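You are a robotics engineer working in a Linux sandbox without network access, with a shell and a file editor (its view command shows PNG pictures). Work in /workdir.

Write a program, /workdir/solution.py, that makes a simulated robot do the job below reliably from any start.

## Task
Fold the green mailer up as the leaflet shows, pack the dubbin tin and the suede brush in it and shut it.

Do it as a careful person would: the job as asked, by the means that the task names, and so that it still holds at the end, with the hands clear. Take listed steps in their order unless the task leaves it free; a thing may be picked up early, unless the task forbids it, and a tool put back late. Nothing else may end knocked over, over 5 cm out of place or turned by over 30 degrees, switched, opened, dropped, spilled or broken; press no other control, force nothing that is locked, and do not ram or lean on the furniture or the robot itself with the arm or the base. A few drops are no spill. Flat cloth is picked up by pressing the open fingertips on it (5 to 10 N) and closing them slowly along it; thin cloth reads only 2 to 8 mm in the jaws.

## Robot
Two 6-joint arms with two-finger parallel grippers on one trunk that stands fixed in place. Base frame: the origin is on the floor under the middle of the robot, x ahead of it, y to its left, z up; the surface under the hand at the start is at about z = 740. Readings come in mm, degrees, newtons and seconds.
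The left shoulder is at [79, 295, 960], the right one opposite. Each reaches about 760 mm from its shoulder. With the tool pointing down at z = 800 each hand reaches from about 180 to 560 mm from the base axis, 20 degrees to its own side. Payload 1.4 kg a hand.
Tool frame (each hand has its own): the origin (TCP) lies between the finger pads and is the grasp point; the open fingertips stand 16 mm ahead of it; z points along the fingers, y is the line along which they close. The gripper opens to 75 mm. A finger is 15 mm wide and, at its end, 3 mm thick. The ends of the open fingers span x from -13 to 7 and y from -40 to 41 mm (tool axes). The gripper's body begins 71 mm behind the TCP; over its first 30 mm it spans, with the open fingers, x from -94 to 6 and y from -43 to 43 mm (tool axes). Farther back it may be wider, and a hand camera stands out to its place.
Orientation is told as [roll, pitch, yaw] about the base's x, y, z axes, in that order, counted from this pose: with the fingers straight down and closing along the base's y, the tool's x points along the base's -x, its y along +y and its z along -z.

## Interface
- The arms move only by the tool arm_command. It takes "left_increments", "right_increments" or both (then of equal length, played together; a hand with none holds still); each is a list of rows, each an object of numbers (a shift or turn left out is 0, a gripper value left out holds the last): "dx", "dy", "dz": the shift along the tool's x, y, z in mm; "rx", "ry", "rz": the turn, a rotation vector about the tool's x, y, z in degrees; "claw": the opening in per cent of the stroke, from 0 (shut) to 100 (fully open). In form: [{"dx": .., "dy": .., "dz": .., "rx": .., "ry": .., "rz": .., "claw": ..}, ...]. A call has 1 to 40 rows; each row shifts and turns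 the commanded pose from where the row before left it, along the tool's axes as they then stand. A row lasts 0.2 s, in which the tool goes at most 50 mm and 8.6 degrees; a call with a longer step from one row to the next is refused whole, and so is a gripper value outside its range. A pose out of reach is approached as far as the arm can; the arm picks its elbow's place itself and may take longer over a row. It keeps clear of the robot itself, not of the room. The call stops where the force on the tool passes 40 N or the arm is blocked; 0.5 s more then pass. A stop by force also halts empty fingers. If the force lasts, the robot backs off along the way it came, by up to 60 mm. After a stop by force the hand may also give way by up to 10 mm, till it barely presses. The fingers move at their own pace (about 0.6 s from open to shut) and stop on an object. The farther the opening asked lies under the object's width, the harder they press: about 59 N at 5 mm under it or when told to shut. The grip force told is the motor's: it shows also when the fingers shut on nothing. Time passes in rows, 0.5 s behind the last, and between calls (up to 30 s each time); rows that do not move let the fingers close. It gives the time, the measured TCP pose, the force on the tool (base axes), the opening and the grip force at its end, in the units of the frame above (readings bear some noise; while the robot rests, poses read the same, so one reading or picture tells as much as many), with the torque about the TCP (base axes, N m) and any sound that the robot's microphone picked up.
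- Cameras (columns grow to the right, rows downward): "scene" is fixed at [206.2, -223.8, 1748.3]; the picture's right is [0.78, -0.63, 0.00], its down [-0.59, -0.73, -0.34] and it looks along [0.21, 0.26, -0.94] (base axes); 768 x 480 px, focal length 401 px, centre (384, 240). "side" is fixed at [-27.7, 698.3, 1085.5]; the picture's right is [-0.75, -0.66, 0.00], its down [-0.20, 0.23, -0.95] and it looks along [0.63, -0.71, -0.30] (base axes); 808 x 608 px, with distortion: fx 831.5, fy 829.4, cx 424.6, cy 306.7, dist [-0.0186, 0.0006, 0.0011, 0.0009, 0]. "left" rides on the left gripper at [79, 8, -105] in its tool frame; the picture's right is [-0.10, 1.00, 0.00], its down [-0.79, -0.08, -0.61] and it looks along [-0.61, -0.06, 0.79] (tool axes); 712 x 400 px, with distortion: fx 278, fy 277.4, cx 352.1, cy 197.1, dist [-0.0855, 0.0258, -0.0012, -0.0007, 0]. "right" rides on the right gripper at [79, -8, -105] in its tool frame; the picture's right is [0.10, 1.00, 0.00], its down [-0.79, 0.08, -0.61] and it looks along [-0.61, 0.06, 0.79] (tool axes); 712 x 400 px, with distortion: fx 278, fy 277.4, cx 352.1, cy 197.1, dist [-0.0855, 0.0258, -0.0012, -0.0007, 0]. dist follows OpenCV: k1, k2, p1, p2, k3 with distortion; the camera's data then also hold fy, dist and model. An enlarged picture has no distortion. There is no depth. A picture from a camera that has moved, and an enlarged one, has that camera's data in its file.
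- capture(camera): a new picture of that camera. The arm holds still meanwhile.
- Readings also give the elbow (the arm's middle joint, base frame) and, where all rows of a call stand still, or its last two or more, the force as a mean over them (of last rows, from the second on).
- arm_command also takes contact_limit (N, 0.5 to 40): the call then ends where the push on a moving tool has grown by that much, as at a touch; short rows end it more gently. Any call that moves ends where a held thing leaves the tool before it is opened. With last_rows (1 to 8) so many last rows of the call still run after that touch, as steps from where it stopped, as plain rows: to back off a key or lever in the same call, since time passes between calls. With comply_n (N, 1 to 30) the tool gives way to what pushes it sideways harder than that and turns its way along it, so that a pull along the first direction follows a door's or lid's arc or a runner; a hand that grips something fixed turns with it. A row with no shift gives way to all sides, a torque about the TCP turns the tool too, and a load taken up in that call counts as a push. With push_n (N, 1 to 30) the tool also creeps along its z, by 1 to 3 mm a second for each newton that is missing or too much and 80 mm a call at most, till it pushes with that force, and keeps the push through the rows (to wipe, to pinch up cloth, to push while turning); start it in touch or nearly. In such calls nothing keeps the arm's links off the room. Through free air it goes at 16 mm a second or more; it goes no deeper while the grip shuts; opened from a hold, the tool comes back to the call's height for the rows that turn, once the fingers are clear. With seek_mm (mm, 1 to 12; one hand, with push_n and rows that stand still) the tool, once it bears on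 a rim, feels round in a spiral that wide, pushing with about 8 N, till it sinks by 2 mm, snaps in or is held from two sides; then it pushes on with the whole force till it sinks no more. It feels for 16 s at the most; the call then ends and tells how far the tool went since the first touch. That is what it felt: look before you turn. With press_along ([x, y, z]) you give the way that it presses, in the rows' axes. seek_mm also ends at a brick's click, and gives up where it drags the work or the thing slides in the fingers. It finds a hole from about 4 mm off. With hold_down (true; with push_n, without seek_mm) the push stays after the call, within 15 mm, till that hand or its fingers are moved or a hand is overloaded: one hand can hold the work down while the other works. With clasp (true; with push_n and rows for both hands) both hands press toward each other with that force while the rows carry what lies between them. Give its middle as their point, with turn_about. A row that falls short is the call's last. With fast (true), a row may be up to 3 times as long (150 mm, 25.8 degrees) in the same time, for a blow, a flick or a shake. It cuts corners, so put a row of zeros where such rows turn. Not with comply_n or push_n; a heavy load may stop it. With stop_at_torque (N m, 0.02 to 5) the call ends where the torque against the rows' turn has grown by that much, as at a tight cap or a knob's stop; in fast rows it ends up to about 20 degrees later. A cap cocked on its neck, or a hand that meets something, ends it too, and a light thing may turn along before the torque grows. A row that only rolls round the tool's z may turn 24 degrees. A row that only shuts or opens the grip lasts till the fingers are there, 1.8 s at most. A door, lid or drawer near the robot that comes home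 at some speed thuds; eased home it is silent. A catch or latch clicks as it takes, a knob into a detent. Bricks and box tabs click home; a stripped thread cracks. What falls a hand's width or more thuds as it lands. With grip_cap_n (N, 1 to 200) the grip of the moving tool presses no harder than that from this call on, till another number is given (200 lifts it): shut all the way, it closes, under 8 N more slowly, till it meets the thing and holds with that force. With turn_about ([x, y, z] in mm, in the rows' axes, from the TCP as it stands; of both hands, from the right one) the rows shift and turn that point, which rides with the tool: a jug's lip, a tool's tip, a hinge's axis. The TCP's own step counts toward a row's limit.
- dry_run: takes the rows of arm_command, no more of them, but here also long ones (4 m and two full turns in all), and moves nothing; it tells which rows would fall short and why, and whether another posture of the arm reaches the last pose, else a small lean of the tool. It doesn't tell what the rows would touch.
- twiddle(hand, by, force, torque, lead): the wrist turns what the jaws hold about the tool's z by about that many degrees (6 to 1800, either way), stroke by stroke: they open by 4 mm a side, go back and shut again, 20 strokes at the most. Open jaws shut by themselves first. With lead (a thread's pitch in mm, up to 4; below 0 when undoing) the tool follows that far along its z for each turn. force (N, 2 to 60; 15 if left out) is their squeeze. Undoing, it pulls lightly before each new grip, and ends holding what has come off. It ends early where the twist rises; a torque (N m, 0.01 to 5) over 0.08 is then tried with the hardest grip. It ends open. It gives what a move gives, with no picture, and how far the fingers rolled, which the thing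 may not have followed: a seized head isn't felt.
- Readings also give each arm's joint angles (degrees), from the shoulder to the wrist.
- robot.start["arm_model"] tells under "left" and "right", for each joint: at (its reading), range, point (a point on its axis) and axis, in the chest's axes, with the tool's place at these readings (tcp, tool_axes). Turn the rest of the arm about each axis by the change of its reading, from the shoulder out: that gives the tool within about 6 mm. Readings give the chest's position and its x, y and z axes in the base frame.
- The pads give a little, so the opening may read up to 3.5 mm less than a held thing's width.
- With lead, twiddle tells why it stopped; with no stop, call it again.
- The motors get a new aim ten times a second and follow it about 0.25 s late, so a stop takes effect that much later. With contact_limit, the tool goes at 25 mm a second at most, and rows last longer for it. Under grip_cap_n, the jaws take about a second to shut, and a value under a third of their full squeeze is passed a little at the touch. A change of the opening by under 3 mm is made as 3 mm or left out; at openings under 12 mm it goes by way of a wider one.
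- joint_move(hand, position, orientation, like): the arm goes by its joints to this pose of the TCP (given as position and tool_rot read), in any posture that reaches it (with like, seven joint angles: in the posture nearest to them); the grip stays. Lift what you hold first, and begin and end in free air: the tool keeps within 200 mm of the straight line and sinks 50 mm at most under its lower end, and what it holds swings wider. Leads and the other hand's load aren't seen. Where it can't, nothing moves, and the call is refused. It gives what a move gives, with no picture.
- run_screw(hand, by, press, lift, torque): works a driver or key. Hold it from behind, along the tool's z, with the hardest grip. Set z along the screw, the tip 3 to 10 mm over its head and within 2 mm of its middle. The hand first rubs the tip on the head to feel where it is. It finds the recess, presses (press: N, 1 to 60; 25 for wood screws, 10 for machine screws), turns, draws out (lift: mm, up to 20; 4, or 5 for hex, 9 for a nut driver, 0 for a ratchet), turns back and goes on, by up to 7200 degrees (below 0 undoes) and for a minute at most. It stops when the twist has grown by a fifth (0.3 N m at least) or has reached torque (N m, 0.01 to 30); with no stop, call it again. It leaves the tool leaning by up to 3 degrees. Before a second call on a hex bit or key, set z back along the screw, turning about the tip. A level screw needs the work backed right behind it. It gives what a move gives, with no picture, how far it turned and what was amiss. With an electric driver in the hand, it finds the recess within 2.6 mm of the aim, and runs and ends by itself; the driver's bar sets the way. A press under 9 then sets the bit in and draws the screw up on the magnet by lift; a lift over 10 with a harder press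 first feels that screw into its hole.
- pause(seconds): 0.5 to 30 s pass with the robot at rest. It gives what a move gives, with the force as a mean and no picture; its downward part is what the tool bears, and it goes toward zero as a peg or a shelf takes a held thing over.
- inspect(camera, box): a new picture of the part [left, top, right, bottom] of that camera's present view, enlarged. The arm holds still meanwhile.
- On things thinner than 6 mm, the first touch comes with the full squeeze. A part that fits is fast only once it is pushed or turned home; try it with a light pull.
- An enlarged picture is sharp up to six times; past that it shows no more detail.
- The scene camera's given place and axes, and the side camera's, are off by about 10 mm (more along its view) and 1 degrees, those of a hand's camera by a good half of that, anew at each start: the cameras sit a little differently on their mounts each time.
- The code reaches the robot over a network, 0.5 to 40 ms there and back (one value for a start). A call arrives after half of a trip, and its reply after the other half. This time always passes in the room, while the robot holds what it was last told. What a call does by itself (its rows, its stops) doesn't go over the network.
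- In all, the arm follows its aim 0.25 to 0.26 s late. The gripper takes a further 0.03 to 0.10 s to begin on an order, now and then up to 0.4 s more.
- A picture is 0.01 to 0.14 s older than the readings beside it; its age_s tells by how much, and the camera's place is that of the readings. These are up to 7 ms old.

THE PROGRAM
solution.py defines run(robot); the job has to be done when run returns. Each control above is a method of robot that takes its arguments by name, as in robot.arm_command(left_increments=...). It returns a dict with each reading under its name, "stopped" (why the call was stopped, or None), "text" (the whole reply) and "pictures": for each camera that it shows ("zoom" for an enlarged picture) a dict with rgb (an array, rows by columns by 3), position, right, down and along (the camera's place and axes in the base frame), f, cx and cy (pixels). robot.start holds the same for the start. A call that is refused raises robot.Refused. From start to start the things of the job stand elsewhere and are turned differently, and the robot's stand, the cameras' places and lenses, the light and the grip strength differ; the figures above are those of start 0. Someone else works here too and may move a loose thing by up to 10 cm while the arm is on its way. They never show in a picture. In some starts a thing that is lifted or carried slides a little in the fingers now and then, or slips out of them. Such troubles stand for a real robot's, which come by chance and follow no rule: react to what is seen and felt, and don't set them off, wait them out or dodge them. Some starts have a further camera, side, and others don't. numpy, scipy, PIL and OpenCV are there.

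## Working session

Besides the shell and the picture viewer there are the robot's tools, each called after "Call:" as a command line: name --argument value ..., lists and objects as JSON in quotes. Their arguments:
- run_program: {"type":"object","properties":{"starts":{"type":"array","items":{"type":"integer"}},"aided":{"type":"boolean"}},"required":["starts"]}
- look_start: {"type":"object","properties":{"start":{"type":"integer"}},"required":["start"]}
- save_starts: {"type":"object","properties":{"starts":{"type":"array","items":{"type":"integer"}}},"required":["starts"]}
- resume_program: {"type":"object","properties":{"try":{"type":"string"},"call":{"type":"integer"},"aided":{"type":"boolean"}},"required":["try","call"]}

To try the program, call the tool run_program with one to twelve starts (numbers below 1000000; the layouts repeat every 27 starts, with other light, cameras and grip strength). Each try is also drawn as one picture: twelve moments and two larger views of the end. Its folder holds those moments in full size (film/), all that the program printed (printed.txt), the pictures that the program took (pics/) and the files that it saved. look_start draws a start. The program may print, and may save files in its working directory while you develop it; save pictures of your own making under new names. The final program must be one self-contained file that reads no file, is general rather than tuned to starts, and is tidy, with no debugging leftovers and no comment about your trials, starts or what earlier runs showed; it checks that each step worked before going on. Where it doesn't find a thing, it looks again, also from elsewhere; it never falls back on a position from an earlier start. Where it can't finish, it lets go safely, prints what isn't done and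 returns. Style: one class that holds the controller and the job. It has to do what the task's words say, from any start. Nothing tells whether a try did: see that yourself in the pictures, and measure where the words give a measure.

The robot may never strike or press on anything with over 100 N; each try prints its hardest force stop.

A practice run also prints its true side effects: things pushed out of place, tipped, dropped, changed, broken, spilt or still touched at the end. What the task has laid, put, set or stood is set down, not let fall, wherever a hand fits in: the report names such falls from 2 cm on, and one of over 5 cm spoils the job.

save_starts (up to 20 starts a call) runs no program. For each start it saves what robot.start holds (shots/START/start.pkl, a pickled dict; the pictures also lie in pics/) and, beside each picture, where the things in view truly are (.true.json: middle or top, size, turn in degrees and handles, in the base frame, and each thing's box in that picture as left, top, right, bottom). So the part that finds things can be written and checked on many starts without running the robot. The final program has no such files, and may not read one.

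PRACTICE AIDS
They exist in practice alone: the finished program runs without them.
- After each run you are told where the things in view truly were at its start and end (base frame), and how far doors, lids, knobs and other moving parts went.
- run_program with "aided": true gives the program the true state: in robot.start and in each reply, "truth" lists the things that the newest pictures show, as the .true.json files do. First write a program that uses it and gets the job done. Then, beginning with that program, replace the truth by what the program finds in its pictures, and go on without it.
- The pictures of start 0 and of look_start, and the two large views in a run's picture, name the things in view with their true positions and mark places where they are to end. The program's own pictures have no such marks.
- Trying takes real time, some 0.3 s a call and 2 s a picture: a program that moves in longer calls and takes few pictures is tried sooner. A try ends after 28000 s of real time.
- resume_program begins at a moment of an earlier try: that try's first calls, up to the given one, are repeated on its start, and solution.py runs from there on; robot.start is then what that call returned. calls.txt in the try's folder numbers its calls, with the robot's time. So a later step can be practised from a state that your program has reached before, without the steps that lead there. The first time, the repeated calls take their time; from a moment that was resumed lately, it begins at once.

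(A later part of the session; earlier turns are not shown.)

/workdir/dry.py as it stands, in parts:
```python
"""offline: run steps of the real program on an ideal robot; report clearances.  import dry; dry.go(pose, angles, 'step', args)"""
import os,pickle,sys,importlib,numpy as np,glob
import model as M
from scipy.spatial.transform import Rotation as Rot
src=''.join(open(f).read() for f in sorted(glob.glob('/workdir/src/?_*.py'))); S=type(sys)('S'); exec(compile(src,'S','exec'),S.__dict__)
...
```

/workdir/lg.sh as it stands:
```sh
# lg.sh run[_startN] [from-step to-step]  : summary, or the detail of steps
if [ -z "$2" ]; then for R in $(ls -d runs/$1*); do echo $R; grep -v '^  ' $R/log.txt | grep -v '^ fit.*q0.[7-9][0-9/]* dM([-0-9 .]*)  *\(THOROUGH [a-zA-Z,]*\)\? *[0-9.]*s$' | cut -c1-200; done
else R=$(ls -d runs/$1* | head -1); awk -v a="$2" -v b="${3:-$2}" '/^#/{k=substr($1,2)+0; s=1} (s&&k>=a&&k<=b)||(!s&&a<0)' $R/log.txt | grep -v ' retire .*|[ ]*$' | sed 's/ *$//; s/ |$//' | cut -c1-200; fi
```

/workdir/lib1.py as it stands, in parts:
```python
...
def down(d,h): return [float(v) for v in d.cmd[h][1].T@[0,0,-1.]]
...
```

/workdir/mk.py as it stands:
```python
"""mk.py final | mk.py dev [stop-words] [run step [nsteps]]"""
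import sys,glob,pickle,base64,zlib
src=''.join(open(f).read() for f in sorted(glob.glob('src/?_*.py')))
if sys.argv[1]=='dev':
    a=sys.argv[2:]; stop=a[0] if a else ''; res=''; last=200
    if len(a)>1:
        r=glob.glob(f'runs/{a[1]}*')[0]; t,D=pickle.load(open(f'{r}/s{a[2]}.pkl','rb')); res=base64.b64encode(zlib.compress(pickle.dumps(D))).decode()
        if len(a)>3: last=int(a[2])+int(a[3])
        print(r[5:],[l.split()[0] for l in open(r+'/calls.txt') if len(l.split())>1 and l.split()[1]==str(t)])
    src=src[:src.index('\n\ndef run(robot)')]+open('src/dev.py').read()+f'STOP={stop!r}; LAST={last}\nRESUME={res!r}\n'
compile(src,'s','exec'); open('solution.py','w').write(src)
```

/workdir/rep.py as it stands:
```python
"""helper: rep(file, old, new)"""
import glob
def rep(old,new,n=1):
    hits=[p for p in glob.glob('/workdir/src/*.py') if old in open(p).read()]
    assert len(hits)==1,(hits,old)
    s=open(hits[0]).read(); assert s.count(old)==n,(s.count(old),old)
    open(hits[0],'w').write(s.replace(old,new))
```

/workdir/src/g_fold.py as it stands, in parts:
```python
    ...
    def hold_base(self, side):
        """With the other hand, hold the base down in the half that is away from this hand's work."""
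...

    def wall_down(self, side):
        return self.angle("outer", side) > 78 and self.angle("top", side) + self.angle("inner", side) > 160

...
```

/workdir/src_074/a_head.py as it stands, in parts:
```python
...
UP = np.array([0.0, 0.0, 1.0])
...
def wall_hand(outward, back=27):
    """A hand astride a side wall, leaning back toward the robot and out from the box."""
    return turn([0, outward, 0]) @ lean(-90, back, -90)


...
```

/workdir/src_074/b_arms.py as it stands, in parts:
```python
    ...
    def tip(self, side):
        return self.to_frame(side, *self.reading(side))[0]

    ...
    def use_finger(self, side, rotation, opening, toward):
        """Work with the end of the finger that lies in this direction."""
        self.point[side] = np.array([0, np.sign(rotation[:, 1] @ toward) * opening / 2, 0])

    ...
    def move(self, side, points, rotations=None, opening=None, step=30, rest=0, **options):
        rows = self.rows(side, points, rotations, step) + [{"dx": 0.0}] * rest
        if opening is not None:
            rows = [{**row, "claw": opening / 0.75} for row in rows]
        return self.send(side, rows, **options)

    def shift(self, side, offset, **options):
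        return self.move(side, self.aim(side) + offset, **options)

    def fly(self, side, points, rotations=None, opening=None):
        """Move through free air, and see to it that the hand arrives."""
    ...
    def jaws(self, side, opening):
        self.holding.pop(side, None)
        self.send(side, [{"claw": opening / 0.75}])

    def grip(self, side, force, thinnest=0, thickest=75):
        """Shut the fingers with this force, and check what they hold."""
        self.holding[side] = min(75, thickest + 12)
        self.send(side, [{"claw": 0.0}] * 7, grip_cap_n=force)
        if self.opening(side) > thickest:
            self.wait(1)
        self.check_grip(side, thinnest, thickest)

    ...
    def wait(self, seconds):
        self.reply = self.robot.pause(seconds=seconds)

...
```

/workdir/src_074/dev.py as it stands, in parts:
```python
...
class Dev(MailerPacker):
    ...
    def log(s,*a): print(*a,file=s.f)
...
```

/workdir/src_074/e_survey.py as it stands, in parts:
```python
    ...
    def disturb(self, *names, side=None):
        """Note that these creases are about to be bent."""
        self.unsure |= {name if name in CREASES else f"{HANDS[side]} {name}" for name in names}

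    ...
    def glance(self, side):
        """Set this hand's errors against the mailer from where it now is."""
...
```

```bash
cd /workdir && sh lg.sh 076; sh lg.sh 076 14 19 | grep -v 'hold_base\|free_base.*|$' 
```

```text
runs/076_start2
#14 t551.1 [F=80 tk=-2 lfe=91 lbe=81 M=436,52,-89] -> curl the right flap
#15 t600.4 [F=80 B=78 lid=2 tk=-2 lfe=91 lbe=81 rfe=92 rbe=83 rt=4 ri=3 M=433,54,-89] -> curl the right flap
#16 t647.2 [F=80 B=78 lid=2 tk=-2 lfe=91 lbe=81 rfe=92 rbe=83 rt=16 ri=10 M=430,56,-89] -> square the walls for the right side
#17 t706.1 [F=87 B=81 lid=-2 tk=-2 lfe=91 lbe=81 rfe=92 rbe=83 rt=16 ri=10 M=429,57,-89] -> raise the right wall
#18 t770.0 [F=87 B=82 lid=-2 tk=-2 lfe=91 lbe=81 rfe=89 rbe=83 ro=50 rt=54 ri=16 M=426,58,-89] -> roll the right wall in
#19 t833.3 [F=88 B=88 lid=-2 tk=-2 lfe=91 lbe=81 rfe=89 rbe=89 ro=90 rt=81 ri=98 M=424,59,-89] -> curl the left flap
#20 t885.9 [F=88 B=88 lid=-2 tk=-2 lfe=91 lbe=81 lt=7 li=10 rfe=89 rbe=89 ro=90 rt=81 ri=98 M=421,56,-89] -> raise the left wall
#21 t941.7 [F=88 B=88 lid=-2 tk=-2 lfe=88 lbe=84 lo=48 lt=53 li=13 rfe=89 rbe=89 ro=90 rt=81 ri=98 M=418,53,-89] -> roll the left wall in
#22 t1008.8 [F=89 B=89 lid=-2 tk=-2 lfe=90 lbe=89 lo=90 lt=80 li=99 rfe=90 rbe=89 ro=90 rt=81 ri=98 M=417,52,-89] -> pack the brush
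END t1009 calls 259 wall 397
#14 t551.1 [F=80 tk=-2 lfe=91 lbe=81 M=436,52,-89] -> curl the right flap
  fit48 left q0.94/118 dM(-2 -4 0.5) [ 0.6  2.1 -2.1  4.3 -5.7  5.6]   0.1s
  [571] r fly (205 -16 51) e(0 2 -1) F(1 0 1) o75 H21
  fit49 right q0.83/108 dM(-5 2 -0.8) [ 0.8  1.4 -1.2  5.8 -2.9  3.3]   0.2s
  [574] r touch.fly (199 -17 14) e(0 3 -2) F(0 -1 2) o75 H21
  [575] r touch.fly (199 -17 14) e(0 3 -2) F(1 0 2) o75 H21
  [577] r touch (199 -17 1) e(0 0 0) F(0 -1 -1) o75 H23 |  stopped in row 7 (right hand): the force
  [578] r  (196 -17 0) e(-21 3 0) F(6 -3 11) o75 H21
  [581] r  (153 -13 43) e(-7 -1 2) F(0 -1 -1) o75 H21 | rt=4 ri=3
  wait 5
  [588] r  (217 -8 89) e(-2 -6 2) F(-1 0 -1) o75 H21
  [591] l free_base.lift (-55 -21 93) e(8 18 19) F(0 0 -1) o0 H1 | lid=2 M=433,54,-89
  [593] l free_base (-193 -35 161) e(3 -5 -1) F(0 1 -1) o0 H1
 fit50 scene q0.84/342 dM(-4 -1 0.2)    0.9s
 fit51 scene q0.84/342 dM(-4 -1 0.2)   THOROUGH F 0.5s
#15 t600.4 [F=80 B=78 lid=2 tk=-2 lfe=91 lbe=81 rfe=92 rbe=83 rt=4 ri=3 M=433,54,-89] -> curl the right flap
  fit52 left q0.95/125 dM(-4 -1 0.3) [ 1.   2.1 -1.7  6.9 -6.1  3.5]   0.1s
  [619] r fly (205 -15 53) e(0 1 -3) F(0 0 2) o75 H20
  fit53 right q0.84/112 dM(-4 0 -0.4) [ 0.7  1.9 -1.7  4.2 -5.5  3.5]   0.2s
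  [622] r touch.fly (200 -15 12) e(-1 1 0) F(1 0 2) o75 H21
  [624] r touch (201 -16 1) e(0 0 0) F(0 -2 5) o75 H22 |  stopped in row 6 (right hand): the force
  [625] r  (197 -18 0) e(-22 4 0) F(6 -3 9) o75 H20
  [628] r  (160 -16 42) e(-14 2 3) F(4 -1 0) o75 H20 | ro=5 rt=34 ri=24
  wait 5 | rt=35
  [635] r  (212 -9 88) e(3 -5 3) F(0 1 -2) o75 H20 | rt=16 ri=10
  [638] l free_base.lift (-56 -24 94) e(9 15 19) F(1 0 -1) o0 H2 | ro=0 M=430,56,-89
  [639] l free_base (-191 -39 160) e(1 -1 0) F(1 0 0) o0 H2
 fit54 scene q0.84/323 dM(-3 -1 0.4)    0.6s
 fit55 scene q0.84/324 dM(-3 -1 0.4)   THOROUGH F 0.4s
#16 t647.2 [F=80 B=78 lid=2 tk=-2 lfe=91 lbe=81 rfe=92 rbe=83 rt=16 ri=10 M=430,56,-89] -> square the walls for the right side
  fit56 left q0.96/115 dM(-3 -1 0.4) [ 1.1  2.1 -1.4  6.9 -5.9  3.5]   0.1s
  [665] r fly (173 -73 110) e(-3 3 0) F(1 1 1) o19 H22
  [666] r fly (173 -73 110) e(-3 3 0) F(0 -1 1) o0 H22
  fit57 right q0.80/199 dM(-5 1 0.1) [ 0.5  1.7 -0.5  0.2 -5.   1.7]   0.3s
  [670] r fly (67 80 25) e(1 5 3) F(-1 3 -2) o0 H22
  [672] r fly (67 80 25) e(1 5 3) F(0 3 -1) o0 H20
  [673] r fly (68 86 28) e(0 -1 0) F(0 1 -1) o0 H21
  [676] r  (69 64 30) e(-1 -11 -2) F(0 6 -1) o0 H20 | B=93
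  [681] r  (70 84 33) e(-2 -8 -5) F(1 -4 2) o0 H19 | B=81 lid=-2
  [684] r  (153 -98 90) e(-3 3 0) F(1 1 -2) o0 H21
  [686] r fly (56 -85 29) e(-1 0 1) F(1 -1 2) o0 H21
  [689] r  (55 -53 28) e(0 1 2) F(0 -3 0) o0 H21 | F=93
  [692] r  (58 -75 29) e(-3 -1 1) F(-1 1 -2) o0 H22 | F=87
  [694] r  (184 -12 134) e(-4 -8 -4) F(0 0 -1) o0 H22
  [697] l free_base.lift (-49 -8 110) e(1 -2 3) F(1 0 -1) o0 H1 | M=429,57,-89
  [699] l free_base (-191 -35 162) e(1 -5 -2) F(0 0 -2) o0 H2
 fit58 scene q0.97/321 dM(-3 -1 0.7)    1.5s
#17 t706.1 [F=87 B=81 lid=-2 tk=-2 lfe=91 lbe=81 rfe=92 rbe=83 rt=16 ri=10 M=429,57,-89] -> raise the right wall
  fit59 left q0.97/123 dM(-3 -1 0.7) [ 1.1  2.2 -1.3  6.7 -6.6  3.3]   0.1s
  [730] r fly (212 -13 59) e(-2 3 1) F(1 -1 2) o0 H20
  [731] r fly (212 -13 59) e(-2 3 1) F(1 -1 1) o0 H22
  [732] r fly (210 -9 59) e(0 -1 1) F(0 1 2) o0 H22
  fit60 right q0.81/60 dM(-3 -1 0.8) [ 0.4  1.6 -0.3 -1.6 -3.1  0.3]   0.2s
  [735] r touch.fly (204 -11 13) e(0 1 -1) F(1 0 2) o0 H22
  [737] r touch (201 -10 2) e(0 0 0) F(2 -2 1) o0 H22 |  stopped in row 6 (right hand): the force
  [742] r  (88 -5 68) e(2 -5 2) F(1 0 0) o0 H21 | B=80 rbe=88 ro=85 rt=20
  [742] r steer (88 -10 70) e(0 -5 3) F(1 0 -1) o0 H22 | ro=84
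  [743] r steer (79 -10 71) e(-1 -4 1) F(4 -2 3) o0 H22 | rbe=90 ro=90
  [744] r steer (74 -11 66) e(-1 -4 -1) F(5 -3 7) o0 H20 | rfe=93 rbe=91 ro=91 rt=43 ri=16
  [745] r steer (68 -10 60) e(0 -4 -3) F(7 -5 13) o0 H22 | B=81 rfe=105 rbe=95 rt=71 ri=21
  [745] r steer (60 -4 57) e(8 -9 -8) F(0 -1 7) o0 H23 | B=82 rfe=96 rt=78 ri=23
  [746] r steer (62 -3 56) e(11 -14 -12) F(-2 3 4) o0 H22 | rfe=92 ro=90 rt=82 ri=24
  [747] r steer (64 -4 53) e(15 -19 -17) F(0 -1 8) o0 H21 | B=83 rbe=93 ro=89 rt=87 ri=27
  [748] r steer (65 -4 51) e(15 -20 -18) F(-1 1 7) o0 H20 | B=84 rbe=92 rt=90 ri=32
  wait 6 | B=85 rfe=89 rbe=89 ro=87 rt=94
  [758] r  (129 -3 98) e(1 -7 2) F(-2 2 -1) o0 H20 | B=83 rbe=83 ro=50 rt=54 ri=16
  [759] r  (191 -13 141) e(-1 -7 -1) F(-2 1 -1) o0 H21
  [762] l free_base.lift (-58 -23 95) e(10 16 19) F(1 0 -2) o0 H2 | B=82 M=426,58,-89
  [763] l free_base (-191 -33 164) e(1 -7 -4) F(1 -1 -1) o0 H2
 fit61 scene q0.92/334 dM(-2 -1 1.0)    2.8s
#18 t770.0 [F=87 B=82 lid=-2 tk=-2 lfe=91 lbe=81 rfe=89 rbe=83 ro=50 rt=54 ri=16 M=426,58,-89] -> roll the right wall in
  fit62 left q0.97/129 dM(-2 -1 1.0) [ 1.1  2.1 -1.4  6.6 -6.2  3.4]   0.1s
  [792] r fly (153 -15 120) e(-3 0 0) F(-1 0 0) o48 H22
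  fit63 right q0.76/110 dM(-1 1 0.6) [ 1.   2.2 -1.5  2.8 -4.5  4.3]   0.2s
  [796] r fly (187 -10 39) e(-2 3 -1) F(1 0 2) o48 H18
  [798] r press (119 -11 37) e(-1 4 1) F(1 -2 1) o48 H22 | rbe=84 ro=65 rt=63
  [799] r press (89 -8 38) e(-2 1 0) F(3 -2 2) o48 H22 | B=81 rbe=88 ro=82 ri=17
  [800] r press (86 -4 36) e(8 -3 -5) F(1 -2 4) o44 H20 | B=82 rfe=90 rbe=90 ro=90 rt=68 ri=26
  [802] r press (85 -3 32) e(11 -4 -6) F(2 -1 3) o40 H22 | rt=78 ri=38
  [802] r press (86 -2 22) e(10 -5 -6) F(1 -2 3) o36 H22 | B=83 rt=87 ri=51
  [804] r press (86 -2 13) e(9 -5 -4) F(1 -1 3) o33 H21 | B=84 rt=91 ri=58
  [806] r  (81 -2 14) e(4 -5 -2) F(-2 2 0) o9 H24 | F=86 rt=70 ri=110
  [807] r  (81 -2 15) e(4 -5 1) F(-2 2 -6) o8 H22
  [809] r jaws (81 -2 14) e(4 -5 2) F(0 0 0) o16 H21 | ri=109
  [810] r  (84 -5 24) e(1 -2 2) F(-1 0 -3) o16 H21
  [812] r grip (81 -5 25) e(4 -2 1) F(-1 1 1) o9 H22 | ri=110
  [813] r  (81 -6 24) e(4 -1 -2) F(-1 2 2) o9 H20
  [814] r  (82 -6 23) e(3 -1 -5) F(-1 -1 8) o9 H20
  [814] r  (83 -6 22) e(2 -1 -8) F(1 -4 16) o9 H20
  [815] r  (83 -6 21) e(2 -1 -11) F(2 -7 22) o9 H19 | rt=71 ri=109
  [816] r  (83 -6 20) e(2 -1 -14) F(2 -10 29) o9 H20
  [817] r  (84 -7 16) e(1 0 -14) F(3 -10 30) o9 H20 | rt=72 ri=108
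  [818] r  (85 -7 14) e(0 0 -16) F(2 -12 37) o9 H19 | rt=80 ri=100  click, click
  [820] r jaws (82 -5 22) e(3 -2 -24) F(0 -1 1) o26 H21 | F=88 B=88 rfe=89 rbe=89 rt=81 ri=98
  [822] r  (190 -16 140) e(0 -4 0) F(-1 2 0) o26 H22
  [825] l free_base.lift (-49 -7 111) e(1 -1 2) F(1 0 -1) o0 H2 | M=424,59,-89
  [826] l free_base (-191 -36 163) e(1 -4 -3) F(1 1 0) o0 H3
 fit64 scene q0.96/276 dM(-2 0 1.0)    2.4s
#19 t833.3 [F=88 B=88 lid=-2 tk=-2 lfe=91 lbe=81 rfe=89 rbe=89 ro=90 rt=81 ri=98 M=424,59,-89] -> curl the left flap
  fit65 right q0.86/81 dM(0 3 0.7) [-0.   1.3 -1.3  8.1  3.3  3.6]   0.1s
  [858] l fly (204 -15 51) e(1 1 -1) F(0 -1 1) o74 H20
  fit66 left q0.83/127 dM(-2 -2 1.4) [-0.5  2.5 -0.7  6.6  0.7  5.8]   0.3s
  [860] l touch.fly (198 -14 15) e(1 0 -3) F(-1 0 0) o74 H20
  [862] l touch (199 -17 -1) e(0 0 0) F(-1 0 5) o74 H20 |  stopped in row 7 (left hand): the force
  [864] l  (196 -17 -2) e(-21 3 0) F(6 -5 15) o75 H22
  [867] l  (172 -16 39) e(-26 2 4) F(8 0 3) o75 H20 | lt=21 li=26
  wait 5 | li=27
  [874] l  (217 -7 89) e(-2 -7 0) F(0 0 -1) o74 H22 | lt=7 li=10
  [876] r free_base.lift (-57 -22 89) e(12 16 22) F(1 0 -1) o0 H2 | M=421,56,-89
  [878] r free_base (-191 -35 165) e(1 -5 -5) F(0 2 1) o0 H1
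 fit67 scene q0.96/284 dM(-2 0 0.5)    0.8s
```

```bash
cd /workdir && for r in 073_start1 074_start1 076_start2; do echo == $r; grep -B13 -A1 'click' runs/$r/log.txt | cut -c1-130; done; sh lg.sh 076 20 | grep -v 'hold_base\|free_base.*|$'; ls v | head -50
```

```text
== 073_start1
  [625] r press (89 4 30) e(7 -4 -4) F(1 -3 4) o38 | rfe=95 rbe=96 rt=74 ri=51  
  [626] r press (88 5 20) e(8 -5 -4) F(1 -1 3) o34 | B=81 rfe=92 rbe=93 ro=90 ri=71  
  [627] r press (88 4 11) e(7 -4 -2) F(1 -2 2) o34 | rbe=89 ro=88 rt=77 ri=72  
  [629] r  (82 4 11) e(3 -4 1) F(0 1 -1) o8 | B=82 lfe=95 rfe=90 rbe=90 ro=90 rt=70 ri=110  
  [630] r  (82 4 13) e(3 -4 3) F(-3 4 -5) o8 |   
  [631] r jaws (84 1 14) e(1 -1 2) F(-1 2 -2) o16 | rbe=89 ri=109  
  [632] r  (85 0 24) e(0 0 2) F(-2 2 -1) o16 | rbe=90  
  [635] r grip (83 0 24) e(2 0 2) F(-3 3 0) o9 | ri=110 M=442,37,-90  
  [636] r  (84 0 23) e(1 0 -1) F(-1 0 0) o9 |   
  [636] r  (84 0 22) e(1 0 -4) F(0 -1 9) o9 |   
  [637] r  (85 0 21) e(0 0 -7) F(1 -3 17) o9 |   
  [638] r  (85 0 20) e(0 0 -10) F(2 -7 22) o9 | rt=71 ri=109  
  [638] r  (85 -1 19) e(0 1 -13) F(3 -9 28) o9 | rt=75 ri=105  
  [639] r  (86 -1 15) e(-1 1 -13) F(2 -9 30) o9 | B=83 rt=80 ri=101  click, click
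  [640] r jaws (86 -2 6) e(-1 2 -4) F(3 -5 12) o26 | F=88 B=88 rfe=89 rbe=89 ri=99  
== 074_start1
  [774] l press (91 -9 38) e(-4 2 0) F(3 -2 2) o48 H21 | lbe=89 lo=89 lt=59  
  [775] l press (90 -6 34) e(4 -1 -3) F(2 -2 0) o45 H21 | lbe=90 lo=90 lt=79 li=17  
  [776] l press (92 -4 29) e(4 -3 -3) F(0 -2 2) o39 H22 | lfe=91 lbe=89 lo=88 lt=98 li=22  
  [777] l press (91 -2 21) e(5 -5 -5) F(1 -3 4) o35 H21 | lfe=90 li=40  
  [778] l press (90 -2 13) e(5 -5 -4) F(0 -2 2) o34 H22 | lfe=89 li=49  
  [780] l  (85 -3 13) e(0 -4 -1) F(-1 0 0) o9 H21 | lfe=90 lbe=90 lo=90 lt=74 li=106 M=438,34,-90  
  [781] l  (85 -2 15) e(0 -5 1) F(-2 2 -8) o9 H22 |   
  [782] l jaws (86 -5 15) e(-1 -2 1) F(0 2 -1) o16 H20 | lt=77 li=102  
  [783] l  (87 -6 26) e(-2 -1 0) F(1 1 -1) o16 H20 | lbe=89 lt=78 li=101  
  [786] l grip (85 -7 26) e(0 0 0) F(-1 0 0) o9 H22 | lbe=90 lt=79 li=102 M=438,35,-90  
  [786] l  (86 -7 25) e(-1 0 -3) F(1 -3 1) o9 H19 |   
  [787] l  (87 -7 24) e(-2 0 -6) F(1 -5 12) o9 H20 | li=101  
  [788] l  (87 -7 23) e(-2 0 -9) F(2 -9 23) o9 H23 |   
  [789] l  (87 -8 21) e(-2 1 -11) F(3 -12 29) o9 H21 | F=89 B=89 lt=81 li=100 rfe=90 rbe=90  click, click
  [790] l jaws (87 -8 13) e(-2 1 -3) F(0 -1 1) o26 H21 | lfe=89 lbe=89 li=98  
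== 076_start2
  [802] r press (86 -2 22) e(10 -5 -6) F(1 -2 3) o36 H22 | B=83 rt=87 ri=51  
  [804] r press (86 -2 13) e(9 -5 -4) F(1 -1 3) o33 H21 | B=84 rt=91 ri=58  
  [806] r  (81 -2 14) e(4 -5 -2) F(-2 2 0) o9 H24 | F=86 rt=70 ri=110  
  [807] r  (81 -2 15) e(4 -5 1) F(-2 2 -6) o8 H22 |   
  [809] r jaws (81 -2 14) e(4 -5 2) F(0 0 0) o16 H21 | ri=109  
  [810] r  (84 -5 24) e(1 -2 2) F(-1 0 -3) o16 H21 |   
  [812] r grip (81 -5 25) e(4 -2 1) F(-1 1 1) o9 H22 | ri=110  
  [813] r  (81 -6 24) e(4 -1 -2) F(-1 2 2) o9 H20 |   
  [814] r  (82 -6 23) e(3 -1 -5) F(-1 -1 8) o9 H20 |   
  [814] r  (83 -6 22) e(2 -1 -8) F(1 -4 16) o9 H20 |   
  [815] r  (83 -6 21) e(2 -1 -11) F(2 -7 22) o9 H19 | rt=71 ri=109  
  [816] r  (83 -6 20) e(2 -1 -14) F(2 -10 29) o9 H20 |   
  [817] r  (84 -7 16) e(1 0 -14) F(3 -10 30) o9 H20 | rt=72 ri=108  
  [818] r  (85 -7 14) e(0 0 -16) F(2 -12 37) o9 H19 | rt=80 ri=100  click, click
  [820] r jaws (82 -5 22) e(3 -2 -24) F(0 -1 1) o26 H21 | F=88 B=88 rfe=89 rbe=89 rt=81 ri=98  
--
  [978] l press (87 -10 39) e(0 3 -1) F(2 -3 2) o48 H20 | lfe=89 lbe=89 lo=87 li=14  
  [979] l press (87 -5 37) e(7 -2 -6) F(1 -1 0) o44 H21 | lfe=90 lo=89 lt=78 li=16  
  [980] l press (87 -3 33) e(9 -4 -7) F(0 -2 2) o40 H21 | lbe=90 lo=90 lt=94 li=20  
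  [981] l press (86 -2 22) e(10 -5 -6) F(0 -2 4) o36 H20 | lfe=89 lbe=89 lo=88 lt=99 li=38  
  [982] l press (86 -3 14) e(9 -4 -5) F(0 -1 3) o36 H21 | lt=98 li=48  
  [984] l  (81 -3 15) e(4 -4 -3) F(-2 3 1) o9 H21 | F=87 B=87 lfe=90 lbe=90 lo=90 lt=72 li=108 M=419,53,-89  
  [985] l  (80 -3 16) e(5 -4 0) F(-2 3 -7) o9 H22 | M=418,54,-89  
  [987] l jaws (80 -4 15) e(5 -3 1) F(0 0 0) o16 H20 | lt=76 li=103  
  [988] l  (82 -7 27) e(3 0 -1) F(0 1 -1) o16 H21 | F=88 lbe=89 lt=77 li=102  
  [990] l grip (81 -7 27) e(4 0 -1) F(-1 1 0) o9 H21 | lbe=90 lt=78 li=103  
  [991] l  (81 -8 26) e(4 1 -4) F(0 -1 3) o9 H21 |   
  [992] l  (82 -8 25) e(3 1 -7) F(0 -4 16) o9 H20 |   
  [993] l  (83 -8 24) e(2 1 -10) F(1 -7 27) o9 H18 | li=102  
  [994] l  (84 -10 20) e(1 3 -10) F(2 -10 31) o9 H22 | B=88 lt=80 li=100  click, click
  [996] l jaws (81 -7 26) e(4 0 -16) F(0 0 0) o26 H21 | F=89 B=89 lbe=89 li=99 rfe=90  
#20 t885.9 [F=88 B=88 lid=-2 tk=-2 lfe=91 lbe=81 lt=7 li=10 rfe=89 rbe=89 ro=90 rt=81 ri=98 M=421,56,-89] -> raise the left wall
  fit68 right q0.92/72 dM(-2 0 0.4) [-0.4  1.3 -1.4 10.1  3.6  2.4]   0.1s
  [904] l fly (210 -13 58) e(0 3 2) F(0 1 0) o0 H19
  fit69 left q0.80/75 dM(-4 -1 0.1) [-0.7  1.6 -2.3  2.   0.   6.7]   0.1s
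  [906] l touch.fly (203 -12 12) e(1 2 0) F(0 -1 2) o0 H20
  [908] l touch (203 -13 1) e(0 0 0) F(1 -1 0) o0 H22 |  stopped in row 7 (left hand): the force
  [913] l  (88 -5 67) e(2 -5 2) F(2 0 0) o0 H22 | lbe=89 lo=84 lt=11 li=13
  [914] l steer (88 -10 70) e(-1 -4 3) F(1 3 -1) o0 H22 | lo=82
  [914] l steer (87 -11 70) e(-3 -3 4) F(1 0 -2) o0 H21 | lo=83
  [915] l steer (79 -12 70) e(-3 -1 2) F(2 -1 1) o0 H21 | lbe=90 lo=90
  [916] l steer (75 -12 64) e(-4 0 3) F(5 -5 8) o0 H20 | lo=91 lt=27 li=20
  [917] l steer (68 -12 57) e(-3 2 3) F(4 -3 6) o0 H21 | lt=72 li=19
  [918] l steer (63 -8 54) e(1 -1 1) F(0 -3 4) o0 H21 | lbe=89 lo=86 lt=86
  [918] l steer (65 -7 54) e(3 -4 -1) F(0 0 3) o0 H21 | lt=87
  [919] l steer (65 -6 50) e(6 -6 -5) F(0 -1 8) o0 H20 | lo=85 lt=91 li=24
  [920] l steer (65 -6 49) e(9 -9 -7) F(-1 -1 7) o0 H20 | li=26
  wait 6 | lfe=89 lo=86 lt=92
  [930] l  (131 -6 97) e(-1 -4 3) F(0 1 -1) o0 H21 | lfe=88 lo=48 lt=53 li=13
  [931] l  (193 -13 140) e(-3 -7 0) F(0 0 -1) o0 H21 | lbe=84
  [933] r free_base.lift (-61 -20 90) e(13 13 22) F(1 0 -1) o0 H1 | M=418,53,-89
  [935] r free_base (-190 -38 160) e(0 -2 0) F(0 2 -1) o0 H2
 fit70 scene q0.95/298 dM(-1 0 0.2)    2.0s
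a.png
b.png
m.png
rect.png
scenes0.png
scenes1.png
scenes2.png
```

```bash
cd /workdir
python3 - <<'EOF'
s=open('mk.py').read()
s=s.replace("compile(src,'s','exec')","import os\nif sys.argv[1]=='dev' and os.environ.get('EXP'): src+=open('exp.py').read()\ncompile(src,'s','exec')")
open('mk.py','w').write(s)
EOF
cat > exp.py <<'EOF'
def roll_wall(self, side):
        def press(*poses):
            for x, z, outward, opening in poses:
                self.use_finger(side, wall_hand(outward), opening, (1, 0, 0))
                self.move(side, (x, -7, z), wall_hand(outward), opening, step=8)
        self.hold_base(side)
        self.clicks[side] = 0
        self.fly(side, [(190, -20, 170), (150, -15, 120)], wall_hand(10), 48)
        self.glance(side)
        self.disturb("outer", "top", "inner", "front", "back", "lid", side=side)
        self.use_finger(side, wall_hand(38), 48, (1, 0, 0))
        self.fly(side, [(195, -7, 90), (195, -7, 60), (185, -7, 38)], wall_hand(38))
        press((118, 38, 38, 48), (87, 38, 38, 48))
        press((94, 31, 22, 44), (96, 26, 9, 40), (96, 16, 2, 36))
        press((95, 9, 0, 34))
        self.point[side] = np.zeros(3)
        self.move(side, (85, -7, 12), opening=0, rest=6, grip_cap_n=45)
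        self.holding[side] = 26
        x=self.tip(side)[0]
        self.move(side, (x, -7, 16), step=2)
        self.wait(6)
        self.jaws(side, 16)
        self.wait(3)
        self.move(side, (x, -7, 70), step=8)
        self.jaws(side,0)
        self.fly(side,(x-1,-7,62))
        for z in (56,54,52,50,48,46,44,42):
            self.move(side,(x-1,-7,z),step=2)
            if self.clicks[side]>1: break
        self.move(side,(x,-7,70))
        raise SystemExit
Dev.roll_wall=roll_wall
EOF
EXP=1 python3 mk.py dev 'pack' 076_start2 18
```

```text
076_start2 ['395', '396']
```

Call:
resume_program --try "076_start2" --call 396 --aided true

```text
start 2: the program ran to its end; ended at 835 s after 40 calls; force stops 0; side effects: care box is still touched; picture: runs/077_start2/film.png
truly, at the start (base frame, mm): green mailer middle [326.0, 71.0, 741.0], turned -83.0 degrees; dubbin tin middle [312.0, 375.0, 750.0], turned 137.0 degrees; green mailer inside top [330.0, 71.0, 743.0], turned -83.0 degrees; suede brush middle [415.0, -179.0, 752.0], turned -58.0 degrees; green mailer left inner wall middle [306.0, 238.0, 741.0], turned to 0.0 degrees (shut 90.0, open 0.0); worn stud middle [452.0, -500.0, 866.0], turned -90.0 degrees; green mailer left wall top middle [309.0, 210.0, 741.0], turned to 0.0 degrees (shut 90.0, open 0.0); green mailer left back ear middle [389.0, 187.0, 741.0], turned to 0.0 degrees (shut 90.0, open 0.0); green mailer left outer wall middle [313.0, 183.0, 741.0], turned to -0.0 degrees (shut 90.0, open 0.0); scrap tray middle [360.0, -365.0, 752.0], turned -90.0 degrees; green mailer left lid wing middle [469.0, 183.0, 741.0], turned to 0.0 degrees (shut 90.0, open 0.0); green mailer left front ear middle [237.0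, 169.0, 741.0], turned to -0.0 degrees (shut 90.0, open 0.0); green mailer back wall middle [404.0, 80.0, 741.0], turned to -0.0 degrees (shut 90.0, open 0.0); green mailer lid middle [479.0, 89.0, 741.0], turned to -0.0 degrees (shut 90.0, open 0.0); green mailer front wall middle [249.0, 61.0, 741.0], turned to 0.0 degrees (shut 90.0, open 0.0); green mailer tuck flap middle [552.0, 98.0, 741.0], turned to -0.0 degrees (shut 90.0, open 0.0)
truly, at the end (base frame, mm): green mailer middle [426.0, 58.0, 741.0], turned -89.0 degrees; dubbin tin middle [312.0, 375.0, 750.0], turned 137.0 degrees; green mailer inside top [430.0, 58.0, 743.0], turned -89.0 degrees; suede brush middle [449.0, -268.0, 752.0], turned 0.0 degrees; green mailer right wall top middle [427.0, -27.0, 792.0], turned to 69.8 degrees (shut 90.0, open 0.0); green mailer left front ear middle [393.0, 142.0, 766.0], turned to 91.2 degrees (shut 90.0, open 0.0); green mailer right inner wall middle [427.0, -23.0, 769.0], turned to 108.0 degrees (shut 90.0, open 0.0); green mailer right outer wall middle [427.0, -30.0, 766.0], turned to 89.7 degrees (shut 90.0, open 0.0); green mailer right front ear middle [395.0, -28.0, 766.0], turned to 89.5 degrees (shut 90.0, open 0.0); green mailer left back ear middle [458.0, 147.0, 767.0], turned to 80.8 degrees (shut 90.0, open 0.0); green mailer left outer wall middle [424.0, 171.0, 742.0], turned to 0.4 degrees (shut 90.0, open 0.0); green mailer right back ear middle [460.0, -26.0, 767.0], turned to 89.4 degrees (shut 90.0, open 0.0); green mailer front wall middle [371.0, 57.0, 766.0], turned to 86.5 degrees (shut 90.0, open 0.0); green mailer back wall middle [482.0, 59.0, 766.0], turned to 83.4 degrees (shut 90.0, open 0.0); green mailer right lid wing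 middle [494.0, -35.0, 843.0], turned to -0.3 degrees (shut 90.0, open 0.0); green mailer left wall top middle [424.0, 199.0, 742.0], turned to -0.0 degrees (shut 90.0, open 0.0)
truly, parts that move: green mailer left inner wall turns from 90 (shut) to 0 (open) degrees: 0 at the start, 0 to 0 on the way, 0 at the end; green mailer left wall top turns from 90 (shut) to 0 (open) degrees: 0 at the start, 0 to 0 on the way, -0 at the end; green mailer left back ear turns from 90 (shut) to 0 (open) degrees: 0 at the start, 0 to 80.9 on the way, 80.8 at the end; green mailer left outer wall turns from 90 (shut) to 0 (open) degrees: -0 at the start, -0 to 0.4 on the way, 0.4 at the end; green mailer left lid wing turns from 90 (shut) to 0 (open) degrees: 0 at the start, 0 to 0 on the way, 0 at the end; green mailer left front ear turns from 90 (shut) to 0 (open) degrees: -0 at the start, -0 to 91.3 on the way, 91.2 at the end; green mailer back wall turns from 90 (shut) to 0 (open) degrees: -0 at the start, -0 to 92.6 on the way, 83.4 at the end; green mailer lid turns from 90 (shut) to 0 (open) degrees: -0 at the start, -2 to 2.6 on the way, -2 at the end
```

```bash
cd /workdir && sh lg.sh 077 18 | grep -v 'hold_base\|free_base.*|$' | tail -24
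```

```text
  [800] r press (86 -2 37) e(8 -5 -6) F(1 -3 2) o44 H22 | B=82 rfe=90 rbe=90 ro=90 rt=67 ri=24
  [801] r press (85 1 32) e(11 -8 -6) F(1 -2 4) o40 H21 | rt=78 ri=38
  [802] r press (85 2 21) e(11 -9 -5) F(1 -1 4) o36 H22 | B=83 rt=87 ri=51
  [804] r press (86 1 14) e(9 -8 -5) F(1 -1 2) o33 H22 | B=84 rt=90 ri=58
  [806] r  (80 1 15) e(5 -8 -3) F(-1 1 2) o9 H21 | rt=70 ri=110
  [807] r  (79 1 16) e(1 -8 0) F(2 0 -6) o8 H22 | rt=71 ri=109
  wait 6
  [815] r jaws (80 0 16) e(0 -7 0) F(1 0 0) o16 H21 | rt=70 ri=108
  wait 3
  [821] r  (80 -1 69) e(1 -6 1) F(0 1 -2) o16 H22
  [822] r jaws (81 -3 69) e(-1 -4 1) F(-1 1 -1) o0 H22
  [823] r fly (80 -2 66) e(-1 -5 -4) F(0 0 1) o0 H22
  [824] r fly (80 -2 66) e(-1 -5 -4) F(1 1 1) o0 H22
  [826] r fly (79 -7 61) e(0 0 1) F(0 0 1) o0 H22
  [827] r  (80 -8 56) e(-1 1 0) F(1 -1 6) o0 H22
  [828] r  (80 -8 56) e(-1 1 -2) F(0 -3 13) o0 H21
  [829] r  (80 -8 55) e(-1 1 -3) F(2 -4 15) o0 H20
  [830] r  (81 -8 55) e(-2 1 -5) F(3 -6 17) o0 H21
  [831] r  (81 -8 54) e(-2 1 -6) F(2 -6 20) o0 H20 | F=86
  [832] r  (81 -8 54) e(-2 1 -8) F(2 -7 26) o0 H21
  [833] r  (82 -8 52) e(-3 1 -8) F(3 -7 29) o0 H21
  [834] r  (82 -8 51) e(-3 1 -9) F(2 -9 30) o0 H20 | B=83
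  [835] r  (79 -5 64) e(1 -2 6) F(0 0 -1) o0 H22 | rbe=89
END t835 calls 40 wall 61
```

```bash
cd /workdir && python3 - <<'EOF'
s=open('exp.py').read()
a=s.index("        x=self.tip(side)[0]")
s=s[:a]+'''        x=self.tip(side)[0]
        def P(): self.log('     ',*['%.1f'%self.T['green mailer right '+n]['now'] for n in('outer wall','wall top','inner wall')])
        P()
        for z,N in ((26,8),(26,12),(38,18),(26,22)):
            self.jaws(side, 16)
            self.move(side, (x, -7, z), step=4)
            self.grip(side, N); P()
            for _ in range(3):
                if self.clicks[side] < 2:
                    self.shift(side, -UP * (2+N/4), step=2); P()
            if self.clicks[side]>1: break
        raise SystemExit
Dev.roll_wall=roll_wall
'''
open('exp.py','w').write(s)
EOF
EXP=1 python3 mk.py dev 'pack' 076_start2 18
```

```text
076_start2 ['395', '396']
```

Call:
resume_program --try "076_start2" --call 396 --aided true

```text
start 2: the program ran to its end; ended at 812 s after 26 calls; force stops 0; side effects: care box is still touched; care box right side is still touched; care box right inner is still touched; picture: runs/078_start2/film.png
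truly, at the start (base frame, mm): green mailer middle [326.0, 71.0, 741.0], turned -83.0 degrees; dubbin tin middle [312.0, 375.0, 750.0], turned 137.0 degrees; green mailer inside top [330.0, 71.0, 743.0], turned -83.0 degrees; suede brush middle [415.0, -179.0, 752.0], turned -58.0 degrees; green mailer left inner wall middle [306.0, 238.0, 741.0], turned to 0.0 degrees (shut 90.0, open 0.0); worn stud middle [452.0, -500.0, 866.0], turned -90.0 degrees; green mailer left wall top middle [309.0, 210.0, 741.0], turned to 0.0 degrees (shut 90.0, open 0.0); green mailer left back ear middle [389.0, 187.0, 741.0], turned to 0.0 degrees (shut 90.0, open 0.0); green mailer left outer wall middle [313.0, 183.0, 741.0], turned to -0.0 degrees (shut 90.0, open 0.0); scrap tray middle [360.0, -365.0, 752.0], turned -90.0 degrees; green mailer left lid wing middle [469.0, 183.0, 741.0], turned to 0.0 degrees (shut 90.0, open 0.0); green mailer left front ear middle [237.0, 169.0, 741.0], turned to -0.0 degrees (shut 90.0, open 0.0); green mailer back wall middle [404.0, 80.0, 741.0], turned to -0.0 degrees (shut 90.0, open 0.0); green mailer lid middle [479.0, 89.0, 741.0], turned to -0.0 degrees (shut 90.0, open 0.0); green mailer front wall middle [249.0, 61.0, 741.0], turned to 0.0 degrees (shut 90.0, open 0.0); green mailer tuck flap middle [552.0, 98.0, 741.0], turned to -0.0 degrees (shut 90.0, open 0.0)
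truly, at the end (base frame, mm): green mailer middle [426.0, 58.0, 741.0], turned -89.0 degrees; dubbin tin middle [312.0, 375.0, 750.0], turned 137.0 degrees; green mailer inside top [430.0, 58.0, 743.0], turned -89.0 degrees; suede brush middle [449.0, -268.0, 752.0], turned 0.0 degrees; green mailer right inner wall middle [428.0, -24.0, 768.0], turned to 100.4 degrees (shut 90.0, open 0.0); green mailer right outer wall middle [428.0, -30.0, 766.0], turned to 90.0 degrees (shut 90.0, open 0.0); green mailer right front ear middle [397.0, -28.0, 766.0], turned to 89.5 degrees (shut 90.0, open 0.0); green mailer right wall top middle [428.0, -27.0, 791.0], turned to 80.0 degrees (shut 90.0, open 0.0); green mailer left front ear middle [393.0, 142.0, 766.0], turned to 91.2 degrees (shut 90.0, open 0.0); green mailer right back ear middle [462.0, -26.0, 767.0], turned to 89.6 degrees (shut 90.0, open 0.0); green mailer left back ear middle [458.0, 147.0, 767.0], turned to 80.8 degrees (shut 90.0, open 0.0); green mailer left outer wall middle [424.0, 171.0, 742.0], turned to 0.1 degrees (shut 90.0, open 0.0); green mailer front wall middle [372.0, 57.0, 766.0], turned to 86.7 degrees (shut 90.0, open 0.0); green mailer back wall middle [483.0, 59.0, 766.0], turned to 83.4 degrees (shut 90.0, open 0.0); green mailer left wall top middle [423.0, 199.0, 742.0], turned to -0.0 degrees (shut 90.0, open 0.0); green mailer right lid wing middle [496.0, -35.0, 843.0], turned to -0.3 degrees (shut 90.0, open 0.0)
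truly, parts that move: green mailer left inner wall turns from 90 (shut) to 0 (open) degrees: 0 at the start, 0 to 0 on the way, 0 at the end; green mailer left wall top turns from 90 (shut) to 0 (open) degrees: 0 at the start, 0 to 0 on the way, -0 at the end; green mailer left back ear turns from 90 (shut) to 0 (open) degrees: 0 at the start, 0 to 80.8 on the way, 80.8 at the end; green mailer left outer wall turns from 90 (shut) to 0 (open) degrees: -0 at the start, -0 to 0.1 on the way, 0.1 at the end; green mailer left lid wing turns from 90 (shut) to 0 (open) degrees: 0 at the start, 0 to 0 on the way, 0 at the end; green mailer left front ear turns from 90 (shut) to 0 (open) degrees: -0 at the start, -0 to 91.2 on the way, 91.2 at the end; green mailer back wall turns from 90 (shut) to 0 (open) degrees: -0 at the start, -0 to 84.1 on the way, 83.4 at the end; green mailer lid turns from 90 (shut) to 0 (open) degrees: -0 at the start, -2 to -0 on the way, -2 at the end
```

```bash
cd /workdir && sh lg.sh 078 18 | grep -v 'hold_base\|free_base.*|$' | sed -n '/press (8. .* 1[0-9])/,$p'
```

```text
  [801] r press (86 -3 13) e(9 -4 -4) F(1 -2 3) o33 H21 | B=84 rt=91 ri=59
  [803] r  (81 -2 14) e(4 -5 -2) F(-4 3 0) o9 H22 | rt=72 ri=109
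      89.8 71.6 108.6
  [805] r jaws (81 -1 14) e(4 -6 -2) F(1 0 0) o16 H20 | rt=70
  [806] r  (82 -7 23) e(0 0 3) F(0 0 -1) o16 H21
  [808] r grip (81 -7 24) e(1 0 2) F(-1 1 1) o9 H21 | B=83 ri=110
      89.9 70.1 109.9
  [810] r  (80 -7 22) e(1 0 0) F(0 -1 2) o9 H20
      89.9 70.1 109.9
  [811] r  (81 -8 22) e(1 1 -4) F(1 -2 7) o9 H19
      89.9 70.3 109.8
  [812] r  (82 -7 20) e(0 0 -6) F(3 -5 14) o9 H20 | rt=80 ri=100  click, click
      90.0 80.0 100.4
END t812 calls 26 wall 46
```

```bash
cd /workdir && cat > ed2.py <<'EOF'
from rep import rep
rep('''        self.move(side, (85, -7, 12), opening=0, rest=6, grip_cap_n=45)
        self.holding[side] = 26
        self.move(side, (85, -7, 16), step=2)
        self.jaws(side, 16)
        self.move(side, (85, -7, 26), step=4)
        self.grip(side, 17 + 2 * self.tries[self.goal])
        for _ in range(7):
            if self.clicks[side] < 2:
                self.shift(side, -UP * 4)
        self.jaws(side, 26)
        self.move(side, [(85, -7, 90), (190, -20, 140)])
''','''        self.move(side, (85, -7, 12), opening=0, rest=6, grip_cap_n=45)
        self.seat_tabs(side)
        self.jaws(side, 26)
        self.move(side, [(85, -7, 90), (190, -20, 140)])
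''')
rep('''    def wall_down(self, side):
''','''    def seat_tabs(self, side):
        """Pinch the wall just enough to bring its tabs over their slots, and draw the inner wall down."""
        self.holding[side], x = 26, self.tip(side)[0]
        for forces in ((8,), (35, 8), (35, 12), (35, 5), (17,)):
            self.jaws(side, 16)
            self.move(side, (x, -7, 24), step=4)
            for force in forces:
                self.grip(side, force)
            for _ in range(4):
                self.shift(side, -UP * (2 + force / 4), step=2)
                if self.clicks[side] > 1:
                    return

    def wall_down(self, side):
''')
EOF
python3 ed2.py; python3 mk.py dev 'pack' 075_start2 23 2
```

```text
075_start2 ['571', '572']
```

Call:
resume_program --try "075_start2" --call 572 --aided true

```text
start 2: the program ran to its end; ended at 1260 s after 118 calls; force stops 2, the hardest at 44 N; side effects: none; picture: runs/079_start2/film.png
truly, at the start (base frame, mm): green mailer middle [326.0, 71.0, 741.0], turned -83.0 degrees; dubbin tin middle [312.0, 375.0, 750.0], turned 137.0 degrees; green mailer inside top [330.0, 71.0, 743.0], turned -83.0 degrees; suede brush middle [415.0, -179.0, 752.0], turned -58.0 degrees; green mailer left inner wall middle [306.0, 238.0, 741.0], turned to 0.0 degrees (shut 90.0, open 0.0); worn stud middle [452.0, -500.0, 866.0], turned -90.0 degrees; green mailer left wall top middle [309.0, 210.0, 741.0], turned to 0.0 degrees (shut 90.0, open 0.0); green mailer left back ear middle [389.0, 187.0, 741.0], turned to 0.0 degrees (shut 90.0, open 0.0); green mailer left outer wall middle [313.0, 183.0, 741.0], turned to -0.0 degrees (shut 90.0, open 0.0); scrap tray middle [360.0, -365.0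, 752.0], turned -90.0 degrees; green mailer left lid wing middle [469.0, 183.0, 741.0], turned to 0.0 degrees (shut 90.0, open 0.0); green mailer left front ear middle [237.0, 169.0, 741.0], turned to -0.0 degrees (shut 90.0, open 0.0); green mailer back wall middle [404.0, 80.0, 741.0], turned to -0.0 degrees (shut 90.0, open 0.0); green mailer lid middle [479.0, 89.0, 741.0], turned to -0.0 degrees (shut 90.0, open 0.0); green mailer front wall middle [249.0, 61.0, 741.0], turned to 0.0 degrees (shut 90.0, open 0.0); green mailer tuck flap middle [552.0, 98.0, 741.0], turned to -0.0 degrees (shut 90.0, open 0.0)
truly, at the end (base frame, mm): green mailer middle [418.0, 55.0, 741.0], turned -89.0 degrees; dubbin tin middle [312.0, 375.0, 750.0], turned 137.0 degrees; green mailer inside top [422.0, 55.0, 743.0], turned -89.0 degrees; suede brush middle [449.0, -268.0, 752.0], turned 0.0 degrees; boot stud middle [408.0, -500.0, 870.0], turned -90.0 degrees; worn stud middle [452.0, -500.0, 866.0], turned -90.0 degrees; scrap tray middle [360.0, -365.0, 752.0], turned -90.0 degrees; green mailer left wall top middle [415.0, 173.0, 784.0], turned to 33.5 degrees (shut 90.0, open 0.0); green mailer left inner wall middle [415.0, 152.0, 797.0], turned to 70.7 degrees (shut 90.0, open 0.0); green mailer left lid wing middle [469.0, 150.0, 844.0], turned to 0.0 degrees (shut 90.0, open 0.0); green mailer left outer wall middle [415.0, 158.0, 761.0], turned to 52.1 degrees (shut 90.0, open 0.0); green mailer left front ear middle [385.0, 139.0, 765.0], turned to 88.8 degrees (shut 90.0, open 0.0); green mailer left back ear middle [446.0, 142.0, 765.0], turned to 86.0 degrees (shut 90.0, open 0.0); green mailer tuck flap middle [472.0, 56.0, 915.0], turned to -2.0 degrees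 (shut 90.0, open 0.0); green mailer lid middle [471.0, 56.0, 842.0], turned to 0.8 degrees (shut 90.0, open 0.0); green mailer front wall middle [364.0, 54.0, 766.0], turned to 89.4 degrees (shut 90.0, open 0.0)
truly, parts that move: green mailer left inner wall turns from 90 (shut) to 0 (open) degrees: 0 at the start, 0 to 125 on the way, 70.7 at the end; green mailer left wall top turns from 90 (shut) to 0 (open) degrees: 0 at the start, 0 to 61.1 on the way, 33.5 at the end; green mailer left back ear turns from 90 (shut) to 0 (open) degrees: 0 at the start, 0 to 90 on the way, 86 at the end; green mailer left outer wall turns from 90 (shut) to 0 (open) degrees: -0 at the start, -0 to 90.7 on the way, 52.1 at the end; green mailer left lid wing turns from 90 (shut) to 0 (open) degrees: 0 at the start, 0 to 0 on the way, 0 at the end; green mailer left front ear turns from 90 (shut) to 0 (open) degrees: -0 at the start, -0 to 91.3 on the way, 88.8 at the end; green mailer back wall turns from 90 (shut) to 0 (open) degrees: -0 at the start, -0 to 90.4 on the way, 89.3 at the end; green mailer lid turns from 90 (shut) to 0 (open) degrees: -0 at the start, -0 to 2.6 on the way, 0.8 at the end
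```

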